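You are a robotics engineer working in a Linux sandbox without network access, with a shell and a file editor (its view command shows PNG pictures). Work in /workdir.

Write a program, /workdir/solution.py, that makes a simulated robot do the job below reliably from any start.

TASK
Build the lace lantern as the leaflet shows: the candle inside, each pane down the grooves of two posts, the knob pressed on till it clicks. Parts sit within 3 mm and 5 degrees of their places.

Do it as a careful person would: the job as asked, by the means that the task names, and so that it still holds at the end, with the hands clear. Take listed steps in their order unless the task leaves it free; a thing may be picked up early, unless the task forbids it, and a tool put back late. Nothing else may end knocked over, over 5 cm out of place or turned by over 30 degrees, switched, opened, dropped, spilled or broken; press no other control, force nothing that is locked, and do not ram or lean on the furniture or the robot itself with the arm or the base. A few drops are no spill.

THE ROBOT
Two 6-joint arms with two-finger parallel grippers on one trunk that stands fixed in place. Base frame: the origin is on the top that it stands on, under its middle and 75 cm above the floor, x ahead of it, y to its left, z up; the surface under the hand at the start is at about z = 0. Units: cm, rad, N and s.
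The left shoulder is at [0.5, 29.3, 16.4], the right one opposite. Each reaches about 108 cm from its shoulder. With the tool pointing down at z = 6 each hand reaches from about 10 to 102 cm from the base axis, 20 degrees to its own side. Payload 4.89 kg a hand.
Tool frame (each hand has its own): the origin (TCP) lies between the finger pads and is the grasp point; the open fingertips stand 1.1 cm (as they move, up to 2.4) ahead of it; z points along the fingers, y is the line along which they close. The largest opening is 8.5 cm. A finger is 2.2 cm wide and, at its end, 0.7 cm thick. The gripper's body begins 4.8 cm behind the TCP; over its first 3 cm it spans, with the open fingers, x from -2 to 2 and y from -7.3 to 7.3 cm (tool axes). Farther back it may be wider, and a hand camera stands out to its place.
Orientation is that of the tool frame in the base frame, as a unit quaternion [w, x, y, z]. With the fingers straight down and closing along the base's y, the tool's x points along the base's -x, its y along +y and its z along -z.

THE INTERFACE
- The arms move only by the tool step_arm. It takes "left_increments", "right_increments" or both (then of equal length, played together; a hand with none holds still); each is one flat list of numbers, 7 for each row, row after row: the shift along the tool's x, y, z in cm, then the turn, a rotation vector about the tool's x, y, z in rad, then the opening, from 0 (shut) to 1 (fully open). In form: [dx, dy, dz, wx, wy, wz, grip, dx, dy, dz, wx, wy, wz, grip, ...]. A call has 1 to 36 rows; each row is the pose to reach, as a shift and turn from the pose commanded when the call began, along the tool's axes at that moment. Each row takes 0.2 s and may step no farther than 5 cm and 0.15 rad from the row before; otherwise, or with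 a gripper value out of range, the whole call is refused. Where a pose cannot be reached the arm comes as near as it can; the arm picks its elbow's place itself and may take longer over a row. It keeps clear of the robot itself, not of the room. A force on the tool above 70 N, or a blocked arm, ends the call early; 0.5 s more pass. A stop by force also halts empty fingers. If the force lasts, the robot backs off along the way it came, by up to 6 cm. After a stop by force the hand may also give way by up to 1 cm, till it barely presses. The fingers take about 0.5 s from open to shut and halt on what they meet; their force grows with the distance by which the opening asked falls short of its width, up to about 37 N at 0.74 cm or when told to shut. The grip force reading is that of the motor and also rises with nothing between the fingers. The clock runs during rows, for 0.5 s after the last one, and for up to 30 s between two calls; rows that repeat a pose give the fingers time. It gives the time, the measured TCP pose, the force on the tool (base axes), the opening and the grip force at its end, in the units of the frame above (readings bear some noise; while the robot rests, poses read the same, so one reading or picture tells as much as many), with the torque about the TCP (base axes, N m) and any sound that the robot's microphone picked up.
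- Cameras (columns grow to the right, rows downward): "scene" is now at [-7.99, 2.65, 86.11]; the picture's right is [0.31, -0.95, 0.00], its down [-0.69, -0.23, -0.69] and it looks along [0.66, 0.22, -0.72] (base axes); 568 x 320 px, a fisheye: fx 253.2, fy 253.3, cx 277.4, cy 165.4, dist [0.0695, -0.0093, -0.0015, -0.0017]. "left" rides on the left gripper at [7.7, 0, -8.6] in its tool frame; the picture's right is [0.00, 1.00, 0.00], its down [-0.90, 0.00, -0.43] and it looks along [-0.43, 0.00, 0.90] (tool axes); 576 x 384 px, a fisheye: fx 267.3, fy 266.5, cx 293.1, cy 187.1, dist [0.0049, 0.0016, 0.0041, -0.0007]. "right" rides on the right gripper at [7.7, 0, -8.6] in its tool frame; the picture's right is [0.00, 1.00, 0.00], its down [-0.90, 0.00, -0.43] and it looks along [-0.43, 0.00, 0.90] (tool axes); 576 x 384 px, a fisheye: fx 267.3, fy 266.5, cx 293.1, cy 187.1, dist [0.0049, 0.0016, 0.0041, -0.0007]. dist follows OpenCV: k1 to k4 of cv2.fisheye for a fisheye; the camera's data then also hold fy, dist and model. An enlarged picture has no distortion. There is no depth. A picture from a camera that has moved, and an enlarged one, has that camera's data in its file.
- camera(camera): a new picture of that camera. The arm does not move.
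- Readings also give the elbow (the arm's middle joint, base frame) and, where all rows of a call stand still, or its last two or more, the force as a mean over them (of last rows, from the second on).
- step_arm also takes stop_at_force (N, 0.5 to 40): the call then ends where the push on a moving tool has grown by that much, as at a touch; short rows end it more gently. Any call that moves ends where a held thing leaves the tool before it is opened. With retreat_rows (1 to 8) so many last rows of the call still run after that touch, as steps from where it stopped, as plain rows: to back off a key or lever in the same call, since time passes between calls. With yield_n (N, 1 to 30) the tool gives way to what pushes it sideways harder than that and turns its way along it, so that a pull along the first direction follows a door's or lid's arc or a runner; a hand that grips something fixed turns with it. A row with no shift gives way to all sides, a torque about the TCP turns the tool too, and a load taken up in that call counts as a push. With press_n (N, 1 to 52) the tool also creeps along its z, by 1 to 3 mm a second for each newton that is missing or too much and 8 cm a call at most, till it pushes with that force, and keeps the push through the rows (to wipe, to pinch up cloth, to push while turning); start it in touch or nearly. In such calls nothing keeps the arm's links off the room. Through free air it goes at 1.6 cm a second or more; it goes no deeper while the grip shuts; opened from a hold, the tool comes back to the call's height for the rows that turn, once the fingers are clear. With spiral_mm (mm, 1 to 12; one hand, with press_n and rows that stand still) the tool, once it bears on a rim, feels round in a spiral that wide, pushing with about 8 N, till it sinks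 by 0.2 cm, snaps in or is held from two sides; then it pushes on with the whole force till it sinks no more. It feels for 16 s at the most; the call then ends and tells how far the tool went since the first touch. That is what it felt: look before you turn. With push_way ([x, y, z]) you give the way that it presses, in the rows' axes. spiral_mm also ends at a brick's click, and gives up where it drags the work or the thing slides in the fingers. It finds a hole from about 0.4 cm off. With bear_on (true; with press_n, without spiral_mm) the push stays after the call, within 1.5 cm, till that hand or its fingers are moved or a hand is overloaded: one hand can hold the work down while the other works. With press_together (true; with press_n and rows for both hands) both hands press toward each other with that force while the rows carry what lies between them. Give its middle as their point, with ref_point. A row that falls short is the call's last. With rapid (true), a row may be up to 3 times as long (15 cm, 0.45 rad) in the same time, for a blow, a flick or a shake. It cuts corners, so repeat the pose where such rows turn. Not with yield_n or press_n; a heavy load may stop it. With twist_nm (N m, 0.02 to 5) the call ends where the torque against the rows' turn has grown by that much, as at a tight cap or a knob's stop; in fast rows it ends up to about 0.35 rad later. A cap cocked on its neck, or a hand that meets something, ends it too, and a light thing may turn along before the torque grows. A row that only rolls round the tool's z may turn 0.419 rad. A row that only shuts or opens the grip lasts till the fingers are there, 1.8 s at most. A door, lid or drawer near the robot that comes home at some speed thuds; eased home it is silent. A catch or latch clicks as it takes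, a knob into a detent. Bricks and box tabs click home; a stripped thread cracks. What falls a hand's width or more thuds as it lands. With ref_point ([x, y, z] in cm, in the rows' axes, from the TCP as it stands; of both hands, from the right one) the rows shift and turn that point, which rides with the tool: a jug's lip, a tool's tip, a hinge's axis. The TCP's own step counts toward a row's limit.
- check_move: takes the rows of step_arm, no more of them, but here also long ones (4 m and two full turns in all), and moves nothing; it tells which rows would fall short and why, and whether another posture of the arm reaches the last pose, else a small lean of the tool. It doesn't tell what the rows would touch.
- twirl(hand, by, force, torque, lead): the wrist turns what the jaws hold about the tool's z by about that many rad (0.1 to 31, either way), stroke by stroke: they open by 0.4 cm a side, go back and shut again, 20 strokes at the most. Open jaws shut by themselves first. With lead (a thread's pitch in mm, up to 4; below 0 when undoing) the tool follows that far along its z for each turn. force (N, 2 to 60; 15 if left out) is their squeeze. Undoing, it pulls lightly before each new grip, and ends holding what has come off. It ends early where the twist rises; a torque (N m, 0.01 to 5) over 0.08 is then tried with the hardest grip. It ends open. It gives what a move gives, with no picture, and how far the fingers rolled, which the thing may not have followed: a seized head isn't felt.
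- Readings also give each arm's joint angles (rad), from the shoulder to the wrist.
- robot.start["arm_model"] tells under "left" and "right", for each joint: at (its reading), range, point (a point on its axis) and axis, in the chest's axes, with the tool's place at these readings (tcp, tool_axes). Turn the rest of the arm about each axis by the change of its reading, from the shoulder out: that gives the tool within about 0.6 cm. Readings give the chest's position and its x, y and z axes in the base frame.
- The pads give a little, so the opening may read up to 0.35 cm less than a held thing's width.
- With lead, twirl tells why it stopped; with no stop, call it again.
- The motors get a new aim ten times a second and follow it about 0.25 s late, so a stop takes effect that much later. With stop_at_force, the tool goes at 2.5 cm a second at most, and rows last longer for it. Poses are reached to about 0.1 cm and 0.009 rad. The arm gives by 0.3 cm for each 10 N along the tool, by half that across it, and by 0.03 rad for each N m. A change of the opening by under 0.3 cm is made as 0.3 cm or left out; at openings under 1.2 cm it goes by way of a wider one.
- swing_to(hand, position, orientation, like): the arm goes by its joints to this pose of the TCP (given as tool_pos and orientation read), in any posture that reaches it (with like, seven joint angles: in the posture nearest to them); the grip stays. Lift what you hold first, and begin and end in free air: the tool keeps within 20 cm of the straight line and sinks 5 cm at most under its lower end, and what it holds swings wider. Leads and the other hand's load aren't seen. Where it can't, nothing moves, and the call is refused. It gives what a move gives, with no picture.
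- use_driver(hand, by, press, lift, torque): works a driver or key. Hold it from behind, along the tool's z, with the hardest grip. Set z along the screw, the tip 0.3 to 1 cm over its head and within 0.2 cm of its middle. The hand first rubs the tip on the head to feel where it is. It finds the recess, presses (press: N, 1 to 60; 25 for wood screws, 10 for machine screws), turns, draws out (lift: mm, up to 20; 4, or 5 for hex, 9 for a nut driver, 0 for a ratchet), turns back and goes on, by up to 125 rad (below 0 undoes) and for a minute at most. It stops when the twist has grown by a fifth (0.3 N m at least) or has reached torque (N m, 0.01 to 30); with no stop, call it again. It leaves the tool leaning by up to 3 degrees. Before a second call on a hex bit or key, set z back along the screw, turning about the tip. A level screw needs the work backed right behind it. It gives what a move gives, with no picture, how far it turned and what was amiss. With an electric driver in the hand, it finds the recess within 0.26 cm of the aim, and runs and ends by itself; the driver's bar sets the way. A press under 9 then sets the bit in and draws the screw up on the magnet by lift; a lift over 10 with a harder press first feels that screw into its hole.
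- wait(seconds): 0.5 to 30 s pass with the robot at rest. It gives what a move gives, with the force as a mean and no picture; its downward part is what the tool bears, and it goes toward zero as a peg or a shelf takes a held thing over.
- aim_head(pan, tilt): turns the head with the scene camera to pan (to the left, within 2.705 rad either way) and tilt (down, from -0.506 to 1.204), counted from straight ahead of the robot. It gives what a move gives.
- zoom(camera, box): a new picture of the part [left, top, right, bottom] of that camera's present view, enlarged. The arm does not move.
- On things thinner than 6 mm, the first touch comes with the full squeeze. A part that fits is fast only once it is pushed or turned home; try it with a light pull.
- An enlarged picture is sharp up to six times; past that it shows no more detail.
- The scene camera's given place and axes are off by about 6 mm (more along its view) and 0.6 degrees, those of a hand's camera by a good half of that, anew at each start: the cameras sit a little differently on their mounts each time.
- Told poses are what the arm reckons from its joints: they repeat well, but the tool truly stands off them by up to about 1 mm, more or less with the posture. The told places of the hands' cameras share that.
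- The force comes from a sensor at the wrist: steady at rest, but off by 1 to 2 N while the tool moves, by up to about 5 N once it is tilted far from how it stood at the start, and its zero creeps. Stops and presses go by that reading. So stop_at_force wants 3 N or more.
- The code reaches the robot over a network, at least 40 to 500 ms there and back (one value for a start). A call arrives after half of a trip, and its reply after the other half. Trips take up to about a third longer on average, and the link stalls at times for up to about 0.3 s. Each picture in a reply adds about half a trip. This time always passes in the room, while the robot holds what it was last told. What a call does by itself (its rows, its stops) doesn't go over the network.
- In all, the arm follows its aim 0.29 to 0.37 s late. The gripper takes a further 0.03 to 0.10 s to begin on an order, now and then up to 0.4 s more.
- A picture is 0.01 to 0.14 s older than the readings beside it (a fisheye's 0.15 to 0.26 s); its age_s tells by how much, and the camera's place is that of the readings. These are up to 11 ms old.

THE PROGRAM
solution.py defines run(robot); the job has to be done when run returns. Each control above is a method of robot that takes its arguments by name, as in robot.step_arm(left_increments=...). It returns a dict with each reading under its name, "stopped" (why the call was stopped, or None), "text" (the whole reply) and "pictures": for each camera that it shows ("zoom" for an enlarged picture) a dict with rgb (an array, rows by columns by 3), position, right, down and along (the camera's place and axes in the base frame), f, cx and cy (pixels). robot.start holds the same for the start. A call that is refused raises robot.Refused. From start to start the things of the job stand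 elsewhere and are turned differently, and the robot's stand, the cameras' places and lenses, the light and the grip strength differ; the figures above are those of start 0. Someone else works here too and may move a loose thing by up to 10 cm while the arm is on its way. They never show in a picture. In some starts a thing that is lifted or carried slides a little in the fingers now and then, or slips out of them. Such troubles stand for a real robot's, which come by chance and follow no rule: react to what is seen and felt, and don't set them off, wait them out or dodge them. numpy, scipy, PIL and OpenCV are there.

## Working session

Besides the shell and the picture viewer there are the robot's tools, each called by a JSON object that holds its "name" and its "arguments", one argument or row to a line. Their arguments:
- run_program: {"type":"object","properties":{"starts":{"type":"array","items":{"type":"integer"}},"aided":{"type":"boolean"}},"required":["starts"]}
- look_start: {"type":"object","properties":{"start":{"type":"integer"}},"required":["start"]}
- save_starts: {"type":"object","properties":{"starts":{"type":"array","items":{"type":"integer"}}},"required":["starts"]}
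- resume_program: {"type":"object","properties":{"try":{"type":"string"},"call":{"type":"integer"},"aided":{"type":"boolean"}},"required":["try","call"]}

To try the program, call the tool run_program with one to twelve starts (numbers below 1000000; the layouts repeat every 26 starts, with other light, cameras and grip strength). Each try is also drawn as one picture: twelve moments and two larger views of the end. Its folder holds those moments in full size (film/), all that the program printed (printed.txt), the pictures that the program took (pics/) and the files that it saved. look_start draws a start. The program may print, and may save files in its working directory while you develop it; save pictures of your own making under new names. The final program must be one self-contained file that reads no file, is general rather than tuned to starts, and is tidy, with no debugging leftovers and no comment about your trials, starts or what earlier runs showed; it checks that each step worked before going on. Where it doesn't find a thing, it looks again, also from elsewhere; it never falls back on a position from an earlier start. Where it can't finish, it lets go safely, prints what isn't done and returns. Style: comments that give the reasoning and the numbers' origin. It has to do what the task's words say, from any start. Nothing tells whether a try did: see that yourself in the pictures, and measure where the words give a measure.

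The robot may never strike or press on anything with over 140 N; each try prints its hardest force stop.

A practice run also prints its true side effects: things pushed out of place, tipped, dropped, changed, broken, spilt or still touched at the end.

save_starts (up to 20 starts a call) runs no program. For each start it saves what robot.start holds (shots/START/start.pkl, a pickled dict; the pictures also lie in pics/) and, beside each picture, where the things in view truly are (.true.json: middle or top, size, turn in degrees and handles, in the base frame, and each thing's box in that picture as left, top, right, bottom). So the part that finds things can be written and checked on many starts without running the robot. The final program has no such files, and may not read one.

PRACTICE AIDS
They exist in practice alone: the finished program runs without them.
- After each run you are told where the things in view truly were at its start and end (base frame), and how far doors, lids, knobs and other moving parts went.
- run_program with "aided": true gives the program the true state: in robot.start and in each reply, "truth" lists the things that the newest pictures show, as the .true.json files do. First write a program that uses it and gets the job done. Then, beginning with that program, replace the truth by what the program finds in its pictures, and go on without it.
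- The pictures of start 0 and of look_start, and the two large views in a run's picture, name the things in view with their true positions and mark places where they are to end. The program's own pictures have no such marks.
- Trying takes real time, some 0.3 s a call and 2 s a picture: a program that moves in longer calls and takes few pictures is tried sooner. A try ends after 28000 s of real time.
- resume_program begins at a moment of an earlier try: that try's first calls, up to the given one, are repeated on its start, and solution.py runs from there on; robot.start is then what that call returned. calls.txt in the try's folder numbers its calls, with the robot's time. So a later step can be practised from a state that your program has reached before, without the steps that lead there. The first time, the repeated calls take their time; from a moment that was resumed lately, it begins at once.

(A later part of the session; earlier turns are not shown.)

```bash
cd /workdir/dev; cat p7_room.py
```

```text
# --------------------------------------------------------------------------
# The room: what stands where, how to find it, and how to get about
# --------------------------------------------------------------------------

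def points_of(pieces):
    return np.vstack([piece.points() for piece in pieces])


class Room:
    def __init__(self, robot):
        self.robot = robot
        self.arms = [Arm(robot, "left"), Arm(robot, "right")]
        for arm, partner in zip(self.arms, self.arms[::-1]):
            arm.partner, arm.camera = partner, Camera(robot, arm.name, self.arms, arm)
        self.head = Camera(robot, "scene", self.arms)
        self.pieces = []
        # Large things come first: once found, they rule out false hunches for the small ones.
        self.missing = [stock(kind, np.eye(4)) for kind in (LEAFLET, BASE, FRAME, RACK, BOARD, ROOF, CANDLE, CUP, KNOB)]
        self.wood = np.zeros(TABLE.shape[:2], np.float32)
        self.seen = np.zeros(TABLE.shape[:2], bool)
        self.corner = None
        self.unsure = []        # groups seen only in part or by the head's camera, which errs by up to 2 cm
        self.doubted = []       # where a thing was thought to be, and wasn't
        self.ghost = []         # the boxes of the thing being looked for: it may be there after all
        self.chance = np.random.default_rng(0)

    def all(self, kind):
        return [piece for piece in self.pieces if piece.kind is kind]

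    def others(self, pieces):
        return [piece for piece in self.pieces if piece not in pieces]

    def group(self, piece):
        """What moves along if the piece is moved: its holder, and then the parts in that."""
        holder = piece.holder or piece
        return [holder] + [other for other in self.pieces if other.holder is holder]

    def lantern(self):
        return self.group(self.all(BASE)[0])

    def area(self, points=TABLE):
        """Which points lie over the table and within the arms' reach. It ends at the walls and just behind the arms."""
        local, roots = (carry(inverse(self.corner), p) for p in (points, [arm.linkage.root for arm in self.arms]))
        inside = (local[..., 0] < 0) & (local[..., 1] > 0) & (local[..., 0] > roots[:, 0].min() - 8)
        return inside & (np.linalg.norm(points - (20, 0, 0), axis=-1) < 72)

    # ---- looking for things

    def survey(self):
        for arm in self.arms:
            arm.camera.calibrate()
        # This tilt takes in the table from the arms' feet to the top of the leaflet.
        self.robot.aim_head(pan=0.0, tilt=1.1)
        self.scan(self.head)
        self.search()

    def scan(self, camera):
        """Looks for all that is missing in one wide picture, and checks each hunch in an enlarged one."""
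        view = camera.picture()
        for group in list(self.unsure) if camera.arm else ():
            if self.in_plain_view(group, view):
                self.forget(group)
                if not self.try_at(group, camera, 5 if group[0].kind is RACK else 2.5):
                    self.doubted.append(group[0].T[:2, 3])
                    self.seen[:] = False
        free = uncovered(view, self.pieces)
        wood = (2 * view.colour("wood") - 1).astype(np.float32) * free
        self.wood += sample(wood, view.project(TABLE)) * (TABLE[..., 0] > 0)
        self.corner = table_corner(self.wood)
        for group in list(self.missing):
            for T in hunches(group, view, free, self.area()):
                move_together(group, T @ inverse(group[0].T))
                # Colour alone may be a slot off on a rack or board, and some way off on the leaflet.
                if self.try_at(group, camera, 5 if group[0].kind in (RACK, BOARD, LEAFLET) else 2):
                    free = uncovered(view, self.pieces)
                    break
        self.mark_seen(view)

    def in_plain_view(self, group, view):
        """Whether a view shows nearly all of a group, and steeply enough to tell where it stands."""
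        points = points_of(group)
        return view.shows(points, screens_of(self.others(group))).mean() > 0.8 and unit(view.eye - points.mean(0))[2] > 0.55

    def mark_seen(self, view):
        """A cell counts as seen when a thing on it, some 4 cm across, would have shown."""
        self.seen |= cv2.erode(sample(uncovered(view, self.all(LEAFLET)), view.project(TABLE)), np.ones((9, 9))) > 0.5

    def try_at(self, group, camera, reach):
        """Whether a missing group lies within `reach` cm of its poses; if so, it is entered where it is."""
        for _ in range(2):
            hunch, view = group[0].T, camera.enlarge(points_of(group), reach + 0.5)
            fit = locate_standing(group, view, reach, self.pieces)
            # At the rim of the search, a better fit may lie just beyond it.
            if fit < 0.35 or np.linalg.norm((group[0].T - hunch)[:3, 3]) < 0.7 * reach:
                break
            self.lay_flat(group)
        # The edges have to agree; colour, which a glint can spoil, makes up for a middling fit. Other round
        # yellow things fit the cup by up to 0.5, and a place where a close look has failed needs more still.
        doubted = any(np.linalg.norm(group[0].T[:2, 3] - spot) < 3 for spot in self.doubted)
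        least = 0.54 if group[0].kind is CUP or doubted and group[0].kind is not KNOB else 0.45
        print(f"   try {group[0].kind.name} {camera.name} fit {fit:.2f} plain {self.in_plain_view(group, view)} at {group[0].T[:2, 3]}")
        if fit < least or fit < 0.58 and fit + 0.4 * coloured(group, view, self.pieces) < 0.68:
            return False
        self.lay_flat(group)
        if group[0].kind is not LEAFLET and not (camera.arm and self.in_plain_view(group, view)):
            self.unsure.append(group)
        self.pieces, self.ghost = self.pieces + group, []
        self.missing.remove(group)
        return True

    def search(self, spot=None):
        """Looks from new places with the hands' cameras until everything has been seen well, first of all
        near `spot`. What no such look takes in is left to the close look before it is handled."""
        views = []
        for look in range(16):
            if not self.missing and (not self.unsure or look > 7):
                break
            if look in (6, 11):
                self.seen[:] = False        # a glint may have disguised it: look at everything from other sides
            with contextlib.suppress(Trouble):
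                camera = self.new_vantage(spot, views[-2:])
                self.scan(camera)
                views.append(camera.wide.eye)
            if self.missing and look % 2:
                self.scan(self.head)
        self.unsure = []
        if self.missing:
            raise Stuck("can't find the " + " or the ".join(group[0].kind.name for group in self.missing))

    def new_vantage(self, spot, earlier):
        """Moves a hand's camera to where it shows much of what is unsure and of the table not yet seen,
        if possible away from the `earlier` places. Returns that camera."""
        cells = TABLE[::6, ::6][(self.area() & ~self.seen & bool(self.missing or not self.unsure))[::6, ::6]]
        middle = np.mean([piece.T[:2, 3] for piece in self.pieces] or [(30, 0)], 0) if spot is None else spot
        worth = np.exp(-np.linalg.norm(cells[:, :2] - middle, axis=1) / (20 if spot is None else 8))
        worth *= 3 / max(worth.sum(), 1e-9)
        corners = [list(itertools.product(*zip(points.min(0), points.max(0)))) for points in map(points_of, self.unsure)]
        targets = np.vstack([cells, *corners])
        # The shoulders sweep low enough to hit posts and panes, so they hardly turn till those are found.
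        turn = 1.3 if self.all(BOARD) and self.all(RACK) else 0.02
        options = []
        for arm in self.arms:
            clearance, home = self.clearance(arm), arm.q
            allowed = np.minimum(clearance.spare(home), 0)
            for _ in range(150):
                lean, dip, swivel = self.chance.uniform((-0.7, -0.5, 1.1), (0.6, 0.5, 2.0))
                elbow = self.chance.uniform(1.1, 1.9) - lean
                q = np.array([home[0] + self.chance.uniform(-turn, turn), lean, elbow, lean + elbow - dip, swivel,
                              self.chance.uniform(-2.8, 2.8)])
                (T,), _ = arm.linkage.chain(q)
                # Above the leaflet's height the hand is also clear of what isn't known yet.
                if T[2, 3] < 31 or arm.linkage.leeway(q) < 0 or np.any(clearance.spare(q) < allowed - 0.1):
                    continue
                lens = arm.camera.lens(T)
                balls, radii = arm.linkage.spheres(q, hand_spheres(arm.width)[2:])
                apart = np.r_[:sum(LINK_SPHERES[:4]), sum(LINK_SPHERES):len(radii)]
                lens.screens = [Balls(balls[0, apart], radii[apart] + 1), arm.partner.screens()]
                shown = lens.shows(targets, screens_of(self.all(LEAFLET))) & (unit(lens.eye - targets)[:, 2] > 0.6)
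                gain = worth @ shown[:len(cells)] + np.sum(shown[len(cells):].reshape(-1, 8).mean(1) ** 4)
                fresh = min([np.linalg.norm((lens.eye - eye)[:2]) / 30 for eye in earlier] + [1])
                options.append((fresh * gain / (1 + 0.08 * np.abs(q - home).sum()), arm, clearance, q))
        for _, arm, clearance, q in sorted(options, key=lambda option: -option[0])[:25]:
            legs = clearance.route(arm.q, q, 10)
            if legs:
                with contextlib.suppress(Trouble):
                    arm.follow(legs)
                    return arm.camera
        raise Trouble("no arm can move to look")

    def refind(self, group, camera):
        """Finds pieces that aren't where they were thought to be, beginning with the camera at hand."""
        self.doubted.append(group[0].T[:2, 3])
        self.forget(group)
        self.seen[:] = False
        if not self.try_at(group, camera, 11):
            self.scan(camera)
        if self.missing:
            self.scan(self.head)
        self.search(self.doubted[-1])

    def forget(self, group):
        self.pieces, self.ghost = self.others(group), [b for piece in group for b in piece.blocks()]
        self.unsure = [other for other in self.unsure if other[0] is not group[0]]
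        self.missing.append(group)

    def seek(self, piece, camera):
        """Finds a part that may have fallen and lie any way up: by its colour, then by its edges from two
        sides. The first look is with `camera`, where that is. Returns the camera that had the last look."""
        kind, others, spot = piece.kind, self.others([piece]), piece.middle()[:2]
        heights, wide, close, wrong = relief(others), [], [], []

        def allowed(points):
            apart = [np.linalg.norm(points - middle, axis=1) > 3 for middle in wrong]
            return np.all([self.area(points), *apart], axis=0)

        def guesses(looks):
            return [Piece(kind, T) for T in tumbled_hunches(kind, looks, heights, spot, allowed, self.chance)]

        self.seen[:] = False
        for look in range(14):
            if look:
                camera = self.new_vantage(spot, [view.eye for view, _ in wide[-2:]])
            view = camera.picture()
            wide.append((view, unexplained(view, kind, others, self.area)))
            rough = guesses(wide[-1:])
            if not rough:
                self.mark_seen(view)
                continue
            spot, self.seen[:] = rough[0].middle()[:2], False
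            view = camera.enlarge(rough[0].points(), 3)
            close.append((view, unexplained(view, kind, others, self.area)))
            close = [(view, votes) for view, votes in close if view.shows(rough[0].points()).mean() > 0.6]
            better = guesses(close[-2:]) if len(close) > 1 else []
            fit, T = likeliest(better, [view for view, _ in close[-2:]], others, self.chance) if better else (0, None)
            print(f"   seek {kind.name} close {len(close)} fit {fit:.2f} {_fmt(rough[0].T)} {T is not None and _fmt(T)}")
            if fit > 0.42:
                # A round part is given the spin at which its y is level, so that the fingers can close along it.
                piece.T = T if kind.period else T @ level(0, 0, 0, np.arctan2(T[2, 1], T[2, 0]))
                return camera
            if len(close) > 3:
                wrong, close = wrong + [rough[0].middle()], []
        raise Stuck(f"can't find the {kind.name} again")

    # ---- getting about

    def obstacles(self, arm, without=(), partner=True):
        walls = [block((0, -50, -5), (50, 250, 150), self.corner), block((-250, -50, -5), (50, 0, 150), self.corner)]
        blocks = [block((-100, -150, -10), (150, 150, 0)), *walls, *MAST, arm.partner.linkage.foot, *self.ghost]
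        blocks += [b for piece in self.pieces if piece not in without and piece is not arm.load for b in piece.blocks()]
        return blocks + (arm.partner.linkage.blocks(arm.partner.q) if partner else [])

    def clearance(self, arm, extra=()):
        """For travel as things stand."""
        load = carry(arm.hold, arm.load.kind.points) if arm.load else np.zeros((0, 3))
        widths = [arm.width] if arm.load else [arm.width, arm.opening]
        return Clearance(arm.linkage, self.obstacles(arm) + list(extra), widths, TRAVEL_MARGIN, load)

    def route(self, arm, goal, insist):
        """An arm's way to a posture, or None. If it may `insist`, the other arm is first moved off that way."""
        clearance = self.clearance(arm)
        legs = clearance.route(arm.q, goal, 150 if insist else 60)
        if legs is None and insist:
            clearance.boxes = Boxes(self.obstacles(arm, partner=False))
            legs = clearance.route(arm.q, goal)
            if legs:
                self.make_way(arm.partner, np.vstack(legs), insist=False)
        return legs

    def travel(self, arm, T):
        goal = arm.linkage.joints(T)
        legs = None if goal is None else self.route(arm, goal[0], True)
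        if legs is None:
            raise Trouble(f"the {arm.name} arm has no clear way")
        arm.follow(legs)

    def make_way(self, arm, path, extra=(), insist=True):
        """Moves an idle arm off the joint rows `path` that its partner is to take, and off the boxes `extra`."""
        middles, radii = arm.partner.linkage.spheres(path[::1 + len(path) // 150], hand_spheres(FULL_OPENING))

        def gap(q):
            return (Boxes(arm.linkage.blocks(q)).distances(middles).min(axis=(0, 2)) - radii).min()

        parked = self.clearance(arm, extra)
        if gap(arm.q) > 4 and not (extra and parked.spare(arm.q)[..., -1 - len(extra):-1].min() < 0):
            return
        parked.boxes, options = Boxes(self.obstacles(arm, partner=False) + list(extra)), []
        for heading, lean, bend in itertools.product(np.arange(-1.6, 2.85, 0.2), (-0.75, -0.45, -0.1, 0.25),
                                                     (1.2, 1.5, 1.8)):
            for roll in (arm.q[5], 0.0):
                q = np.array([heading, lean, bend - lean, bend, np.pi / 2, roll])
                if arm.linkage.chain(q)[0][0, 2, 3] > 29 and arm.linkage.leeway(q) > 0 and parked.spare(q).min() > 0:
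                    if gap(q) > 2:
                        options.append((4 * max(9 - gap(q), 0) + np.abs(q - arm.q) @ (3, 2, 2, 0, 0, 0.5), q))
                    break
        postures, now = [q for _, q in sorted(options, key=lambda option: option[0])], self.clearance(arm)
        # Where the arms bar each other's ways, the other one has to step aside first.
        tries = [(q, False) for q in postures if now.spare(q).min() > 0][:30] + [(q, True) for q in postures[:6] * insist]
        for q, firmly in tries:
            with contextlib.suppress(Trouble):
                legs = self.route(arm, q, firmly)
                if legs:
                    return arm.follow(legs)
        raise Trouble(f"the {arm.name} arm can't make way")

    @staticmethod
    def lay_flat(pieces):
        """Sets a group back onto the table top, which a fit in one picture lets it leave a little."""
        T = pieces[0].T
        move_together(pieces, level(*T[:2, 3], 0, yaw_of(T)) @ inverse(T))
```

```bash
cd /workdir/dev; cat p8_plan.py
```

```text
# --------------------------------------------------------------------------
# Planning: which arm takes which part, how, and to which seat
# --------------------------------------------------------------------------

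class Grasp:
    """The tool's pose T in a part's frame. The pinch lies `reach` ahead of the TCP, and the fingertips
    `bite` beyond it. Drawn back by `back`, the fingertips are 1.5 cm clear of the part."""

    def __init__(self, kind, width, pinch, lean, bite, cost):
        self.reach, self.lean, self.cost = fingertip(width) - bite, lean, cost
        self.T = pinch @ fingers_down((0, 0, 0), 0, lean) @ pose((0, 0, -self.reach))
        x, _, z = carry(inverse(self.T), kind.points).T
        self.back = fingertip(width) - z[np.abs(x) < 3].min() + 1.5
        self.fits = z[np.abs(x) < 2.2].min() > -3.5         # the palm keeps clear of the part


def bite_within(depth, lean):
    """How far leaning fingertips may go past the pinch without getting more than `depth` below it.
    A leaning pad dips one corner, which is 1.1 cm out and rounded by 0.4 cm."""
    return min(depth, 0.4 + (depth - 0.4 - 0.7 * abs(np.sin(lean))) / np.cos(lean))


STEEPEST = 1.05     # leaning farther than 60 degrees, the wrist comes down to the table


class Step:
    """One picture of the leaflet: how its parts are taken and where they go.

    pinches: points between the pads, in the part's frame; floor: how far down the part the fingertips go;
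    width: the part's width there; gap: the open fingers' room on each side; rise: the lift that frees it
    from its store; hover: the height over its seat at which it is lined up; entered: the height under which
    it can only be in its guide; seats: its poses in the base's frame, with all turns that count as the same."""

    def __init__(self, kind, pinches, floor, width, gap, rise, hover, entered, seats):
        self.kind, self.pinches, self.width, self.rise, self.seats = kind, pinches, width, rise, seats
        self.hover, self.entered, self.depth = hover, entered, pinches[0][2, 3] - floor
        self.opening = min(width + 2 * gap, FULL_OPENING)
        # The more the pads lean, the less surely they hold; leaning below 0, the camera also gets a grazing view.
        self.upright = [Grasp(kind, width, pinch, lean, bite_within(self.depth, lean), max(16 * lean, -24 * lean))
                        for pinch in pinches for lean in (0, -0.25, 0.25, -0.5, 0.5, -0.8, 0.8)]

    def grasps(self, T):
        """The grasps for a part at T. If it has fallen over, the fingers close level and stay 1.5 mm over
        what it lies on; turning the hand about their closing line then brings it upright."""
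        if tilt_of(T) < 0.6:
            return self.upright
        grasps, bottom = [], carry(T, self.kind.shape.points)[:, 2].min()
        for pinch, lean in itertools.product(self.pinches, np.arange(-2.6, 2.7, 0.2)):
            tool = T @ pinch @ fingers_down((0, 0, 0), 0, lean)
            slant = np.pi - tilt_of(tool)
            bite = min(bite_within(tool[2, 3] - bottom - 0.15, slant), self.depth)
            if abs(tool[2, 1]) < 0.2 and slant < STEEPEST and bite > 0.4:
                grasps.append(Grasp(self.kind, self.width, pinch, lean, bite, 16 * max(abs(lean), slant)))
        return [grasp for grasp in grasps if grasp.fits]


def turns(count, T=np.eye(4)):
    return [level(0, 0, 0, 2 * np.pi * index / count) @ T for index in range(count)]


def raised(z):
    return pose((0, 0, z))


STEPS = [
    Step(CUP, turns(12, raised(1.4)), floor=0.66, width=4.8, gap=1.2, rise=3, hover=1.5, entered=0.36,
         seats=turns(12, raised(1.65))),
    Step(CANDLE, turns(12, raised(3.1)), floor=1.4, width=3.8, gap=1.2, rise=3, hover=2.3, entered=0.6,
         seats=turns(12, raised(2.4))),
    Step(POST, turns(4, raised(11.6)), floor=9.7, width=1.8, gap=0.9, rise=4, hover=2.5, entered=0.8,
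         seats=turns(4, pose((-PITCH, -PITCH, 0.7)))),
    Step(PANE, turns(2, raised(10.0)), floor=8.1, width=0.3, gap=0.85, rise=5, hover=13.7, entered=4.0,
         seats=[T @ flip for T in turns(4, pose((0, -PITCH, BASE_TOP))) for flip in turns(2)]),
    Step(FRAME, [T @ flip for T in turns(4, pose((0, PITCH, 0.8))) for flip in turns(2)], floor=0.13, width=2.6,
         gap=1.1, rise=3, hover=2.2, entered=0.5, seats=turns(4, raised(POST_TOP))),
    Step(ROOF, turns(8, raised(5.3)), floor=4.25, width=2.6, gap=1.2, rise=3, hover=2.0, entered=0.45,
         seats=turns(4, raised(14.5))),
    Step(KNOB, turns(12, raised(2.0)), floor=0.5, width=2.75, gap=1.2, rise=3, hover=2.0, entered=0.55,
         seats=turns(12, raised(20.5))),
]
STEP_OF = {step.kind: step for step in STEPS}
FAR = 7.0       # the first look at a part is from this much farther back, to take in its surroundings
ABOVE = 3.0     # and the first look at its seat from this much above the hover, in case it has slid down


class Seat:
    """Where a part is to be put: at `place` in the frame of `holder`, or with none, on the bare table."""

    def __init__(self, holder, place, hover):
        self.holder, self.place, self.hover = holder, place, hover

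    def pose(self):
        return self.holder.T @ self.place if self.holder else self.place

    def suited(self, kind, grasp):
        """On the table, a part that the hand can't turn fully upright is set on its edge, to settle from there."""
        if self.holder or -0.9 < grasp.lean < STEEPEST:
            return self
        excess = grasp.lean - np.clip(grasp.lean, -0.65, STEEPEST)       # below 0, the camera hangs under the hand
        T = self.place @ pose(turn=-excess * grasp.T[:3, 1])
        return Seat(None, shifted(T, -carry(T, kind.shape.points)[:, 2].min() * UP), self.hover)


class Plan:
    """`path` holds the joint rows that the arm will pass, for the other arm to keep off."""

    def __init__(self, arm, piece, grasp, seat, path):
        self.arm, self.piece, self.grasp, self.seat, self.path = arm, piece, grasp, seat, path
        self.step = STEP_OF[piece.kind]

    def likeness(self, arm, piece, grasp, seat):
        """What it costs to try again with this much in common, if this plan has failed."""
        return (arm is self.arm) * (3 + 2 * (piece is self.piece) + 3 * np.allclose(grasp.T, self.grasp.T) +
                                    3 * np.allclose(seat.place, self.seat.place))


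class Planner:
    def __init__(self, room):
        self.room = room
        self.builders, self.last_arm = room.arms, None
        self.failed = []            # the plans that have failed since the last success

    def loose(self, step):
        return [piece for piece in self.room.all(step.kind) if not piece.built_in()]

    def free_seats(self, step, holder):
        if holder.kind is BASE:
            places, hover = step.seats, step.hover
        else:
            places, hover = [place @ T for place in holder.kind.holds[1] for T in turns(4 if step.kind is POST else 2)], step.rise - 1.5
        taken = [piece.place[:3, 3] for piece in self.room.group(holder)[1:] if piece.kind is step.kind]
        return [Seat(holder, place, hover) for place in places
                if not any(np.allclose(place[:3, 3], spot) for spot in taken)]

    def pickups(self, arm, piece, blocks):
        """The grasps by which an arm can take a piece, or already holds it, with their costs and joint rows."""
        step = STEP_OF[piece.kind]
        if arm.load:
            arm.grasp.T = inverse(arm.hold)
            return [(arm.grasp, 0, arm.q[None])] if arm.load is piece else []
        clearance, found = Clearance(arm.linkage, blocks, [step.width, step.opening], 0.08), []
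        for grasp in step.grasps(piece.T):
            T = piece.T @ grasp.T
            cost, rows = clearance.rating([T @ raised(-grasp.back - FAR), T @ raised(-grasp.back), T,
                                           shifted(T, step.rise * UP)])
            if rows is not None:
                found.append((grasp, cost + grasp.cost, rows))
        return found

    def plan(self, arms, pieces, seats, extra=()):
        """The easiest way for one of the arms to take one of the pieces to one of the seats, or None.

        While it picks up, it also keeps off the boxes `extra`."""
        options = []
        for arm, piece in itertools.product(arms, pieces):
            step, rated = STEP_OF[piece.kind], {}
            blocks = self.room.obstacles(arm, [piece], partner=False)
            clearance = Clearance(arm.linkage, blocks, [step.width, step.opening], 0.08)
            for (grasp, cost, pick), seat in itertools.product(self.pickups(arm, piece, blocks + list(extra)), seats):
                seat = seat.suited(piece.kind, grasp)
                T = seat.pose() @ grasp.T
                key = tuple(np.rint(100 * T).ravel())
                if key not in rated:
                    rated[key] = clearance.rating([shifted(T, z * UP) for z in (seat.hover + ABOVE, seat.hover / 2, 0)])
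                put_cost, put = rated[key]
                if put is not None:
                    # Turning the wrist and changing arms take time.
                    effort = abs(put[0, 5] - pick[0, 5]) + np.abs(pick[0] - arm.q) @ (1, 1, 1, 0, 0, 1)
                    total = cost + put_cost + 0.3 * effort + 3 * (arm is not self.last_arm)
                    total += sum(plan.likeness(arm, piece, grasp, seat) for plan in self.failed)
                    options.append((total, arm, piece, grasp, seat, blocks, pick, put))
        options.sort(key=lambda option: option[0])
        for _, arm, piece, grasp, seat, blocks, pick, put in options[:40]:
            load, width = carry(inverse(grasp.T), piece.kind.points), STEP_OF[piece.kind].width
            legs = Clearance(arm.linkage, blocks, [width], TRAVEL_MARGIN, load).route(pick[-1], put[0], 40)
            if legs:
                return Plan(arm, piece, grasp, seat, np.vstack([pick, *legs, put]))
        return None

    def to_lantern(self, step, arms, extra=()):
        seats = self.free_seats(step, self.room.all(BASE)[0])
        return self.plan([arm for arm in arms if arm in self.builders], self.loose(step), seats, extra)

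    def rehearse(self):
        """Plans the whole build. Returns the plans, and the pieces for which there is none."""
        before = [(piece, piece.T, piece.holder, piece.place) for piece in self.room.pieces]
        plans, awkward, last_arm, base = [], [], self.last_arm, self.room.all(BASE)[0]
        for step in STEPS:
            for _ in self.loose(step):
                plan = self.to_lantern(step, self.builders)
                if plan:
                    plans.append(plan)
                    plan.piece.seat(base, plan.seat.place)
                    self.last_arm = plan.arm
                else:
                    awkward.append(self.loose(step)[0])
                    awkward[-1].seat(base, self.free_seats(step, base)[0].place)
        for piece, *state in before:
            piece.T, piece.holder, piece.place = state
        self.last_arm = last_arm
        return plans, awkward

    def finished_lantern(self):
        T = self.room.all(BASE)[0].T
        return [block((-6.5, -6.5, 0), (6.5, 6.5, 16.5), T), block((-3, -3, 0), (3, 3, 24), T)]

    def bare_spots(self, piece):
        """Places on the table with room for a piece: the roomiest first, and those on its way to the lantern."""
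        room, radius = self.room, np.linalg.norm(piece.kind.points[:, :2], axis=1).max()
        bare = cv2.blur((room.wood > 0).astype(np.float32), (int(2 * (radius + 1) / CELL),) * 2) > 0.93
        spots = TABLE[::5, ::5][(bare & room.area())[::5, ::5]]
        fixtures = [b for other in room.others([piece]) for b in other.blocks()] + MAST[:2]
        gaps = Boxes(fixtures + [arm.linkage.foot for arm in room.arms]).distances(spots + 2 * UP).min(1) - radius
        halfway = (piece.T + room.all(BASE)[0].T)[:3, 3] / 2
        costs = 3 * np.maximum(6 - gaps, 0) + 0.2 * np.linalg.norm(spots - halfway, axis=1)
        return [spots[index] for index in np.argsort(costs) if gaps[index] > 1.5]

    def handy_spots(self, piece):
        """The bare spots from which a building arm can take a piece on; last those where its hand has to lean much."""
        arms, home, awkward = self.room.arms, piece.T, []
        loads = [arm.load for arm in arms]
        for spot in self.bare_spots(piece):
            piece.T, arms[0].load, arms[1].load = level(*spot, yaw_of(home)), None, None
            rest = self.to_lantern(STEP_OF[piece.kind], self.builders, self.finished_lantern())
            piece.T, arms[0].load, arms[1].load = home, *loads
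            if rest and abs(rest.grasp.lean) < 0.3:
                yield spot
            elif rest:
                awkward.append(spot)
        yield from awkward

    def relay(self, piece, arms, onward=True):
        """A plan that puts a piece down where, if `onward`, a building arm can take it up again."""
        room, step = self.room, STEP_OF[piece.kind]
        stores = [other for other in room.pieces if other.kind.holds[0] is piece.kind]
        if stores:
            return None if piece.holder in stores else self.plan(arms, [piece], self.free_seats(step, stores[0]))
        if not any(self.pickups(arm, piece, room.obstacles(arm, [piece], partner=False)) for arm in arms):
            return None
        for spot in itertools.islice(self.handy_spots(piece) if onward else self.bare_spots(piece), 80):
            plan = self.plan(arms, [piece], [Seat(None, level(*spot, yaw_of(piece.T)) @ T, 1.5) for T in turns(12)])
            if plan:
                return plan
        return None
```

```bash
cd /workdir/dev; cat p8_job.py
```

```text
# --------------------------------------------------------------------------
# The job
# --------------------------------------------------------------------------

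# Where a part lands on the rim of its seat, the next tries are this far aside: a socket takes it from 0.15 cm off.
NUDGES = [(0, 0), (0, 0), (0.13, 0.13), (-0.13, -0.13), (0.13, -0.13), (-0.13, 0.13),
          (0.3, 0), (-0.3, 0), (0, 0.3), (0, -0.3)]


class Job:
    def __init__(self, robot):
        self.room = Room(robot)
        self.planner = Planner(self.room)

    # ---- looking closely

    def inspect(self, arm, group, reach):
        """Measures a thing at rest, or one stored part, with a hand's camera. If it has gone, finds it anew."""
        room, piece = self.room, group[0]
        view = arm.camera.enlarge(points_of(group), reach + 0.5)
        tumbled = not piece.holder and not piece.stands()
        if piece.holder:
            fit = locate_stored(piece, view, room.others(group))
        elif tumbled:
            fit = locate_tumbled(piece, [view], room.others(group), 0.12)
        else:
            fit = locate_standing(group, view, reach, room.others(group))
            room.lay_flat(group)
        # On bare wood, or on other things, outlines fit by 0.3 at the most.
        if fit < 0.4:
            if tumbled:
                piece.astray = True
            else:
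                room.refind(room.group(piece), arm.camera)
            raise Trouble(f"the {piece.kind.name} isn't where it was")
        return view

    def face(self, post, view):
        """Turns a post's pose by the quarters that bring its grooves where the picture shows them."""
        first, fits = post.T, []
        for T in turns(4):
            post.T = first @ T
            fit = locate([post], view, post.T, (0.1, 0.1, 0, 0, 0, 0), self.room.others([post]), (0, 0, 0, 0, 0, 0.03))
            fits.append((fit, post.T, post.place @ T if post.holder else None))
        _, post.T, post.place = best_of(fits)

    def sight(self, plan, reach):
        """Measures the part in the hand and its holder in one picture, so that the camera's errors cancel."""
        room, arm, piece, holder = self.room, plan.arm, plan.piece, plan.seat.holder
        group = room.group(holder) if holder else []
        view = arm.camera.enlarge(points_of(group + [piece]), 1.5)
        if locate_held(piece, view, arm.T @ raised(arm.grasp.reach), group) < 0.3:
            piece.T = arm.T @ arm.hold
            raise Trouble(f"the {piece.kind.name} doesn't show in the hand")
        # Nothing pushes a part up into the hand, so a fit that says so has caught on other edges.
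        if piece.middle()[2] > Piece(piece.kind, arm.T @ arm.first_hold).middle()[2] + 0.8:
            piece.T = arm.T @ arm.hold
        arm.hold = inverse(arm.T) @ piece.T
        # Sunk in the fingers, it only leaves the hand higher up; turned or moved aside, it needs a new plan.
        aside = (inverse(arm.hold) - arm.grasp.T)[:2, 3]
        if np.linalg.norm(aside) > 1 or np.linalg.norm(turn_of(arm.hold @ arm.grasp.T)) > 0.15:
            raise Trouble(f"the {piece.kind.name} has turned in the fingers")
        shown = exposure(group, view, screens_of(room.others(group))) if holder else 0
        if shown > 0.6:
            before = holder.T
            fit = follow_up(group, view, holder.T, [(reach, reach, 0, 0, 0, reach / 20)], room.others(group),
                            (0.1, 0.1, 0, 0, 0, 0.005))
            # The lantern fits by 0.46 or more where it is, and by up to 0.38 along two of its edges alone.
            if fit < 0.42:
                move_together(group, before @ inverse(holder.T))
                # Just over the seat, the part and its shadow cover too much for a poor fit to mean anything.
                if shown > 0.9 and reach > 0.5:
                    room.refind(group, arm.camera)
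                    raise Trouble(f"the {holder.kind.name} isn't where it was")

    def outlook(self, plan):
        """A tool pose over the seat, or some way aside where the load would hide the holder from the camera."""
        room, arm = self.room, plan.arm
        T = self.over(plan, plan.seat.hover + ABOVE)
        for aside in (0, 3, -5, 6, -9) if plan.seat.holder else ():
            candidate = shifted(T, aside * unit(T[:3, 0] * (1, 1, 0)))
            lens = arm.camera.lens(candidate)
            lens.screens = Piece(plan.piece.kind, candidate @ arm.hold).solids()
            if exposure(room.group(plan.seat.holder), lens, []) > 0.9 and (
                    not aside or room.clearance(arm).rating([candidate])[1] is not None):
                return candidate
        return T

    def confirm(self, arm, piece, least):
        """Whether a part shows, with a fit over `least`, within 3 mm and 5 degrees of where it is entered."""
        room, group = self.room, self.room.group(piece)
        view = arm.camera.enlarge(points_of(group), 1.0)
        if piece.holder:
            follow_up(group, view, group[0].T, [(0.4, 0.4, 0, 0, 0, 0.02)], room.others(group), (0.2, 0.2, 0, 0, 0, 0.01))
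        meant, play = piece.T, (0.15, 0.15, 0.15, 0.03, 0.03, 0.05 if piece.kind.period else 0)
        fit = follow_up([piece], view, pose(piece.middle()), [(0.2, 0.2, 0, 0, 0, 0)], room.others([piece]), play)
        there, piece.T = piece.lies_at(meant), meant
        print(f"   confirm {piece.kind.name} fit {fit:.2f} {there} col {coloured([piece], view, room.others([piece])):.2f}")
        # From straight above, the rim of the cup's empty seat has much the same outline as the cup.
        return fit > least and there and (piece.kind is not CUP or coloured([piece], view, room.others([piece])) > 0.2)

    # ---- handling

    @staticmethod
    def over(plan, height, aside=(0, 0)):
        """The tool pose that holds the part so high over its seat."""
        return shifted(plan.seat.pose(), (*aside, height)) @ inverse(plan.arm.hold)

    def fetch(self, plan, replan):
        """Takes up a part. `replan` chooses the grasp again once the part has been seen from near by."""
        room, arm, step = self.room, plan.arm, plan.step
        room.make_way(arm.partner, plan.path)
        arm.opening = step.opening
        room.travel(arm, plan.piece.T @ plan.grasp.T @ raised(-plan.grasp.back - FAR))
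        group = room.group(plan.piece)
        view = self.inspect(arm, group, 3.0 if group[0].kind is RACK else 2.0)
        for post in (piece for piece in group if piece.kind is POST):
            self.face(post, view)
        plan = replan()
        if plan is None:
            raise Trouble(f"the {step.kind.name} needs another plan")
        piece, grasp = plan.piece, plan.grasp
        room.make_way(arm.partner, plan.path)
        room.travel(arm, piece.T @ grasp.T @ raised(-grasp.back))
        self.inspect(arm, [piece], 0.6)

        T = piece.T @ grasp.T
        arm.go(T @ raised(1 - grasp.back))
        if arm.feel(T, 8, 0.5):
            arm.go(T @ raised(-grasp.back))
            raise Trouble(f"the fingers met something on their way to the {step.kind.name}")
        arm.grip(0.0)
        # The pads give by up to 0.35 cm.
        if not step.width - min(0.45, 0.7 * step.width) < arm.width < step.width + 0.3:
            arm.grip(step.opening)
            arm.go(T @ raised(-grasp.back))
            raise Trouble(f"the fingers missed the {step.kind.name}")
        arm.load, arm.grasp, arm.held_width = piece, copy.copy(grasp), arm.width
        arm.hold = arm.first_hold = inverse(grasp.T)
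        way = piece.T[:3, 2] if piece.holder else UP
        piece.holder = None
        arm.go(shifted(arm.aim, step.rise * way), 0.8)
        return plan

    def lower(self, plan, aside, strict):
        """Feels a part down into its seat. Returns whether it has come to a stop in its guide;
        if `strict`, that also has to be at the expected height."""
        arm, piece, hover = plan.arm, plan.piece, plan.seat.hover

        def proud():
            return piece.T[2, 3] - plan.seat.pose()[2, 3]

        arm.go(self.over(plan, hover - 0.3, aside), 0.5)
        # A long way down the grooves may go faster between its entry and its end.
        stages = [(hover - 2.5, 6, 0.2), (2.0, 8, 0.45)] if hover > 5 else []
        for height, force, pace in stages + [(-0.8, 6, 0.2)]:
            if arm.feel(self.over(plan, height, aside), force, pace):
                break
        else:
            arm.go(self.over(plan, hover, aside), 0.5)
            raise Trouble(f"nothing bears the {piece.kind.name} where it should stand")
        print(f"   touched {piece.kind.name} proud {proud():.2f} aside {aside} force {arm.force}")
        if not plan.seat.holder:
            return True
        if proud() > min(plan.step.entered, hover - 1.2):
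            return False
        if piece.kind is KNOB:
            # Push fits want up to 30 N, and at that the arm gives by 0.9 cm.
            arm.heard = ""
            arm.feel(self.over(plan, -1.3, aside), 32, 0.08)
            return "snap" in arm.heard or "click" in arm.heard
        if proud() > 0.2:
            arm.feel(self.over(plan, -0.5, aside), 8, 0.15)
            print(f"   pushed proud {proud():.2f} force {arm.force}")
        return not strict or proud() < 0.25

    def release(self, arm):
        step, arm.load = STEP_OF[arm.load.kind], None
        arm.grip(step.opening)
        arm.go(arm.aim @ raised(-arm.grasp.back - 1), 1.2)

    def deliver(self, plan):
        """Brings the part in the hand to its seat and lets it go there."""
        room, arm, piece, seat = self.room, plan.arm, plan.piece, plan.seat
        room.make_way(arm.partner, plan.path)
        room.travel(arm, self.outlook(plan))
        self.sight(plan, 1.0)
        if arm.feel(self.over(plan, seat.hover), 10, 0.5):
            arm.go(shifted(arm.aim, 2 * UP))
            raise Trouble(f"the {piece.kind.name} met something above its seat")
        arm.go(self.over(plan, seat.hover))
        for attempt, aside in enumerate(NUDGES):
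            self.sight(plan, 0.3)
            # A part that stops a little high may have sunk in the fingers on its way, which the next look shows.
            # If it does so again, its height is measured wrongly, and the look after letting go has to tell.
            if self.lower(plan, aside, strict=attempt == 0):
                break
            arm.go(self.over(plan, seat.hover, aside), 0.5)
        else:
            raise Trouble(f"the {piece.kind.name} doesn't go home")
        self.release(arm)
        piece.T, piece.holder, piece.place = seat.pose(), seat.holder, seat.place
        # The knob's click has told more than a picture could.
        if not (piece.kind is KNOB and seat.holder or self.confirm(arm, piece, 0.35)):
            piece.astray = True
            raise Trouble(f"the {piece.kind.name} doesn't show in its place")

    def carry_out(self, plan, replan):
        self.planner.last_arm = plan.arm
        try:
            plan = plan if plan.arm.load else self.fetch(plan, replan)
            self.deliver(plan)
        except Trouble:
            self.planner.failed.append(plan)
            raise
        self.planner.failed = []

    # ---- the whole

    def free_to_act(self):
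        """The arm that still holds a part, or else both."""
        return [arm for arm in self.room.arms if arm.load] or self.room.arms

    def relay(self, piece):
        """Moves a part to where a building arm can take it."""
        plan = self.planner.relay(piece, self.free_to_act())
        if plan is None:
            # A fallen part may have been measured wrongly, so it is looked at afresh.
            piece.astray = not (piece.holder or piece.stands() or any(arm.load for arm in self.room.arms))
            raise Trouble(f"no arm can bring the {piece.kind.name} to the lantern")
        self.carry_out(plan, lambda: self.planner.relay(piece, [plan.arm]))

    def next_step(self):
        return next((step for step in STEPS if self.planner.loose(step)), None)

    def build_on(self):
        """Does the leaflet's next step for one part."""
        step, arms = self.next_step(), self.free_to_act()
        if step is None:
            return
        plan = self.planner.to_lantern(step, arms)
        if plan is None:
            self.relay(arms[0].load or self.room.chance.choice(self.planner.loose(step)))
        else:
            self.carry_out(plan, lambda: self.planner.to_lantern(step, [plan.arm]))

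    def in_seat(self, arm, piece):
        """Whether a lost part shows in the free seat nearest to where it was last seen; if so, it is entered there."""
        lost, holders = piece.T, [p for p in self.room.pieces if p.kind is BASE or p.kind.holds[0] is piece.kind]
        seats = [seat for holder in holders for seat in self.planner.free_seats(STEP_OF[piece.kind], holder)]
        seat = min(seats, key=lambda seat: np.linalg.norm((seat.pose() - lost)[:2]))
        # Only a knob that has clicked is fast, so that one is always put on again.
        if piece.kind is not KNOB and np.linalg.norm((seat.pose() - lost)[:2, 3]) < 4:
            piece.seat(seat.holder, seat.place)
            # Empty seats fit by up to 0.35, and here no touch has told that the part is home.
            if self.confirm(arm, piece, 0.45):
                return True
        piece.T, piece.holder = lost, None
        return False

    def recover(self, piece):
        """Finds a part that has left the fingers or doesn't show where it was put. It may lie in a seat all the same."""
        room = self.room
        arm = min(room.arms, key=lambda arm: np.linalg.norm(arm.T[:3, 3] - piece.middle()))
        if not arm.load:
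            self.raise_hand(arm)
            arm.grip(STEP_OF[piece.kind].opening)
        piece.holder = None
        if not self.in_seat(arm, piece):
            arm = room.seek(piece, arm.camera).arm
            if piece.stands():
                room.lay_flat([piece])
            self.in_seat(arm, piece)
        piece.astray = False

    def persist(self, action):
        """Repeats an action till it goes through, first finding whatever a failed try has lost."""
        for _ in range(8):
            try:
                self.room.search()
                for piece in [piece for piece in self.room.pieces if piece.astray]:
                    self.recover(piece)
                return action()
            except Trouble as trouble:
                reason = str(trouble)
                print(f"Trying again: {reason}.")
        raise Stuck(reason)

    def prepare(self):
        """An arm whose shoulder would sweep through the lantern doesn't build. It hands over what the
        other can't reach, and stands aside while it still can."""
        room, planner = self.room, self.planner
        middle = room.all(BASE)[0].T[:2, 3]
        planner.builders = [arm for arm in room.arms
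                            if np.linalg.norm(middle - arm.linkage.root[:2]) > SHOULDER_SWEEP + 10.5]
        plans, awkward = planner.rehearse()
        for piece in awkward:
            with contextlib.suppress(Stuck):        # seen from near by, it may yet prove to be within reach
                self.persist(lambda: self.planner.relay(piece, self.free_to_act()) and self.relay(piece))
        path = np.vstack([plan.path for plan in (planner.rehearse()[0] if awkward else plans)])
        for arm in room.arms:
            if arm not in planner.builders:
                self.persist(lambda: room.make_way(arm, path, planner.finished_lantern()))

    def build(self):
        # Thirteen parts, and some to spare for relays.
        for _ in range(25):
            if self.next_step() is None:
                return
            self.persist(self.build_on)
        raise Stuck("the parts don't stay in their places")

    def let_go(self, arm):
        """Puts down what a hand still holds: in its store or on bare table, or else right below."""
        with contextlib.suppress(Trouble):
            plan = self.planner.relay(arm.load, [arm], onward=False)
            if plan:
                self.deliver(plan)
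        if arm.load:
            with contextlib.suppress(Trouble):
                arm.feel(shifted(arm.aim, -(arm.load.points()[:, 2].min() + 0.5) * UP), 4, 0.3)
                self.release(arm)

    def raise_hand(self, arm):
        """Takes a hand well clear of what is under it."""
        for away in (12 * UP, 7 * UP, -7 * arm.T[:3, 2]):
            rows = arm.linkage.retreat(arm.q, shifted(arm.aim, away))
            if rows is not None and self.room.clearance(arm).passes(rows):
                with contextlib.suppress(Trouble):
                    return arm.follow([rows])

    def undone(self):
        return [step.kind.name for step in STEPS
                if sum(piece.built_in() and not piece.astray for piece in self.room.all(step.kind)) <
                (4 if step.kind in (POST, PANE) else 1)]

    def run(self):
        try:
            self.room.survey()
            self.prepare()
            self.build()
        except (Stuck, Trouble) as reason:
            for arm in self.room.arms:
                if arm.load:
                    self.let_go(arm)
            print(f"Stopped: {reason}.")
        if self.planner.last_arm:
            self.raise_hand(self.planner.last_arm)
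        undone = self.undone()
        print(f"Not built in: {', '.join(undone)}." if undone else "The lantern is built, and the knob has clicked.")


def run(robot):
    Job(robot).run()
```

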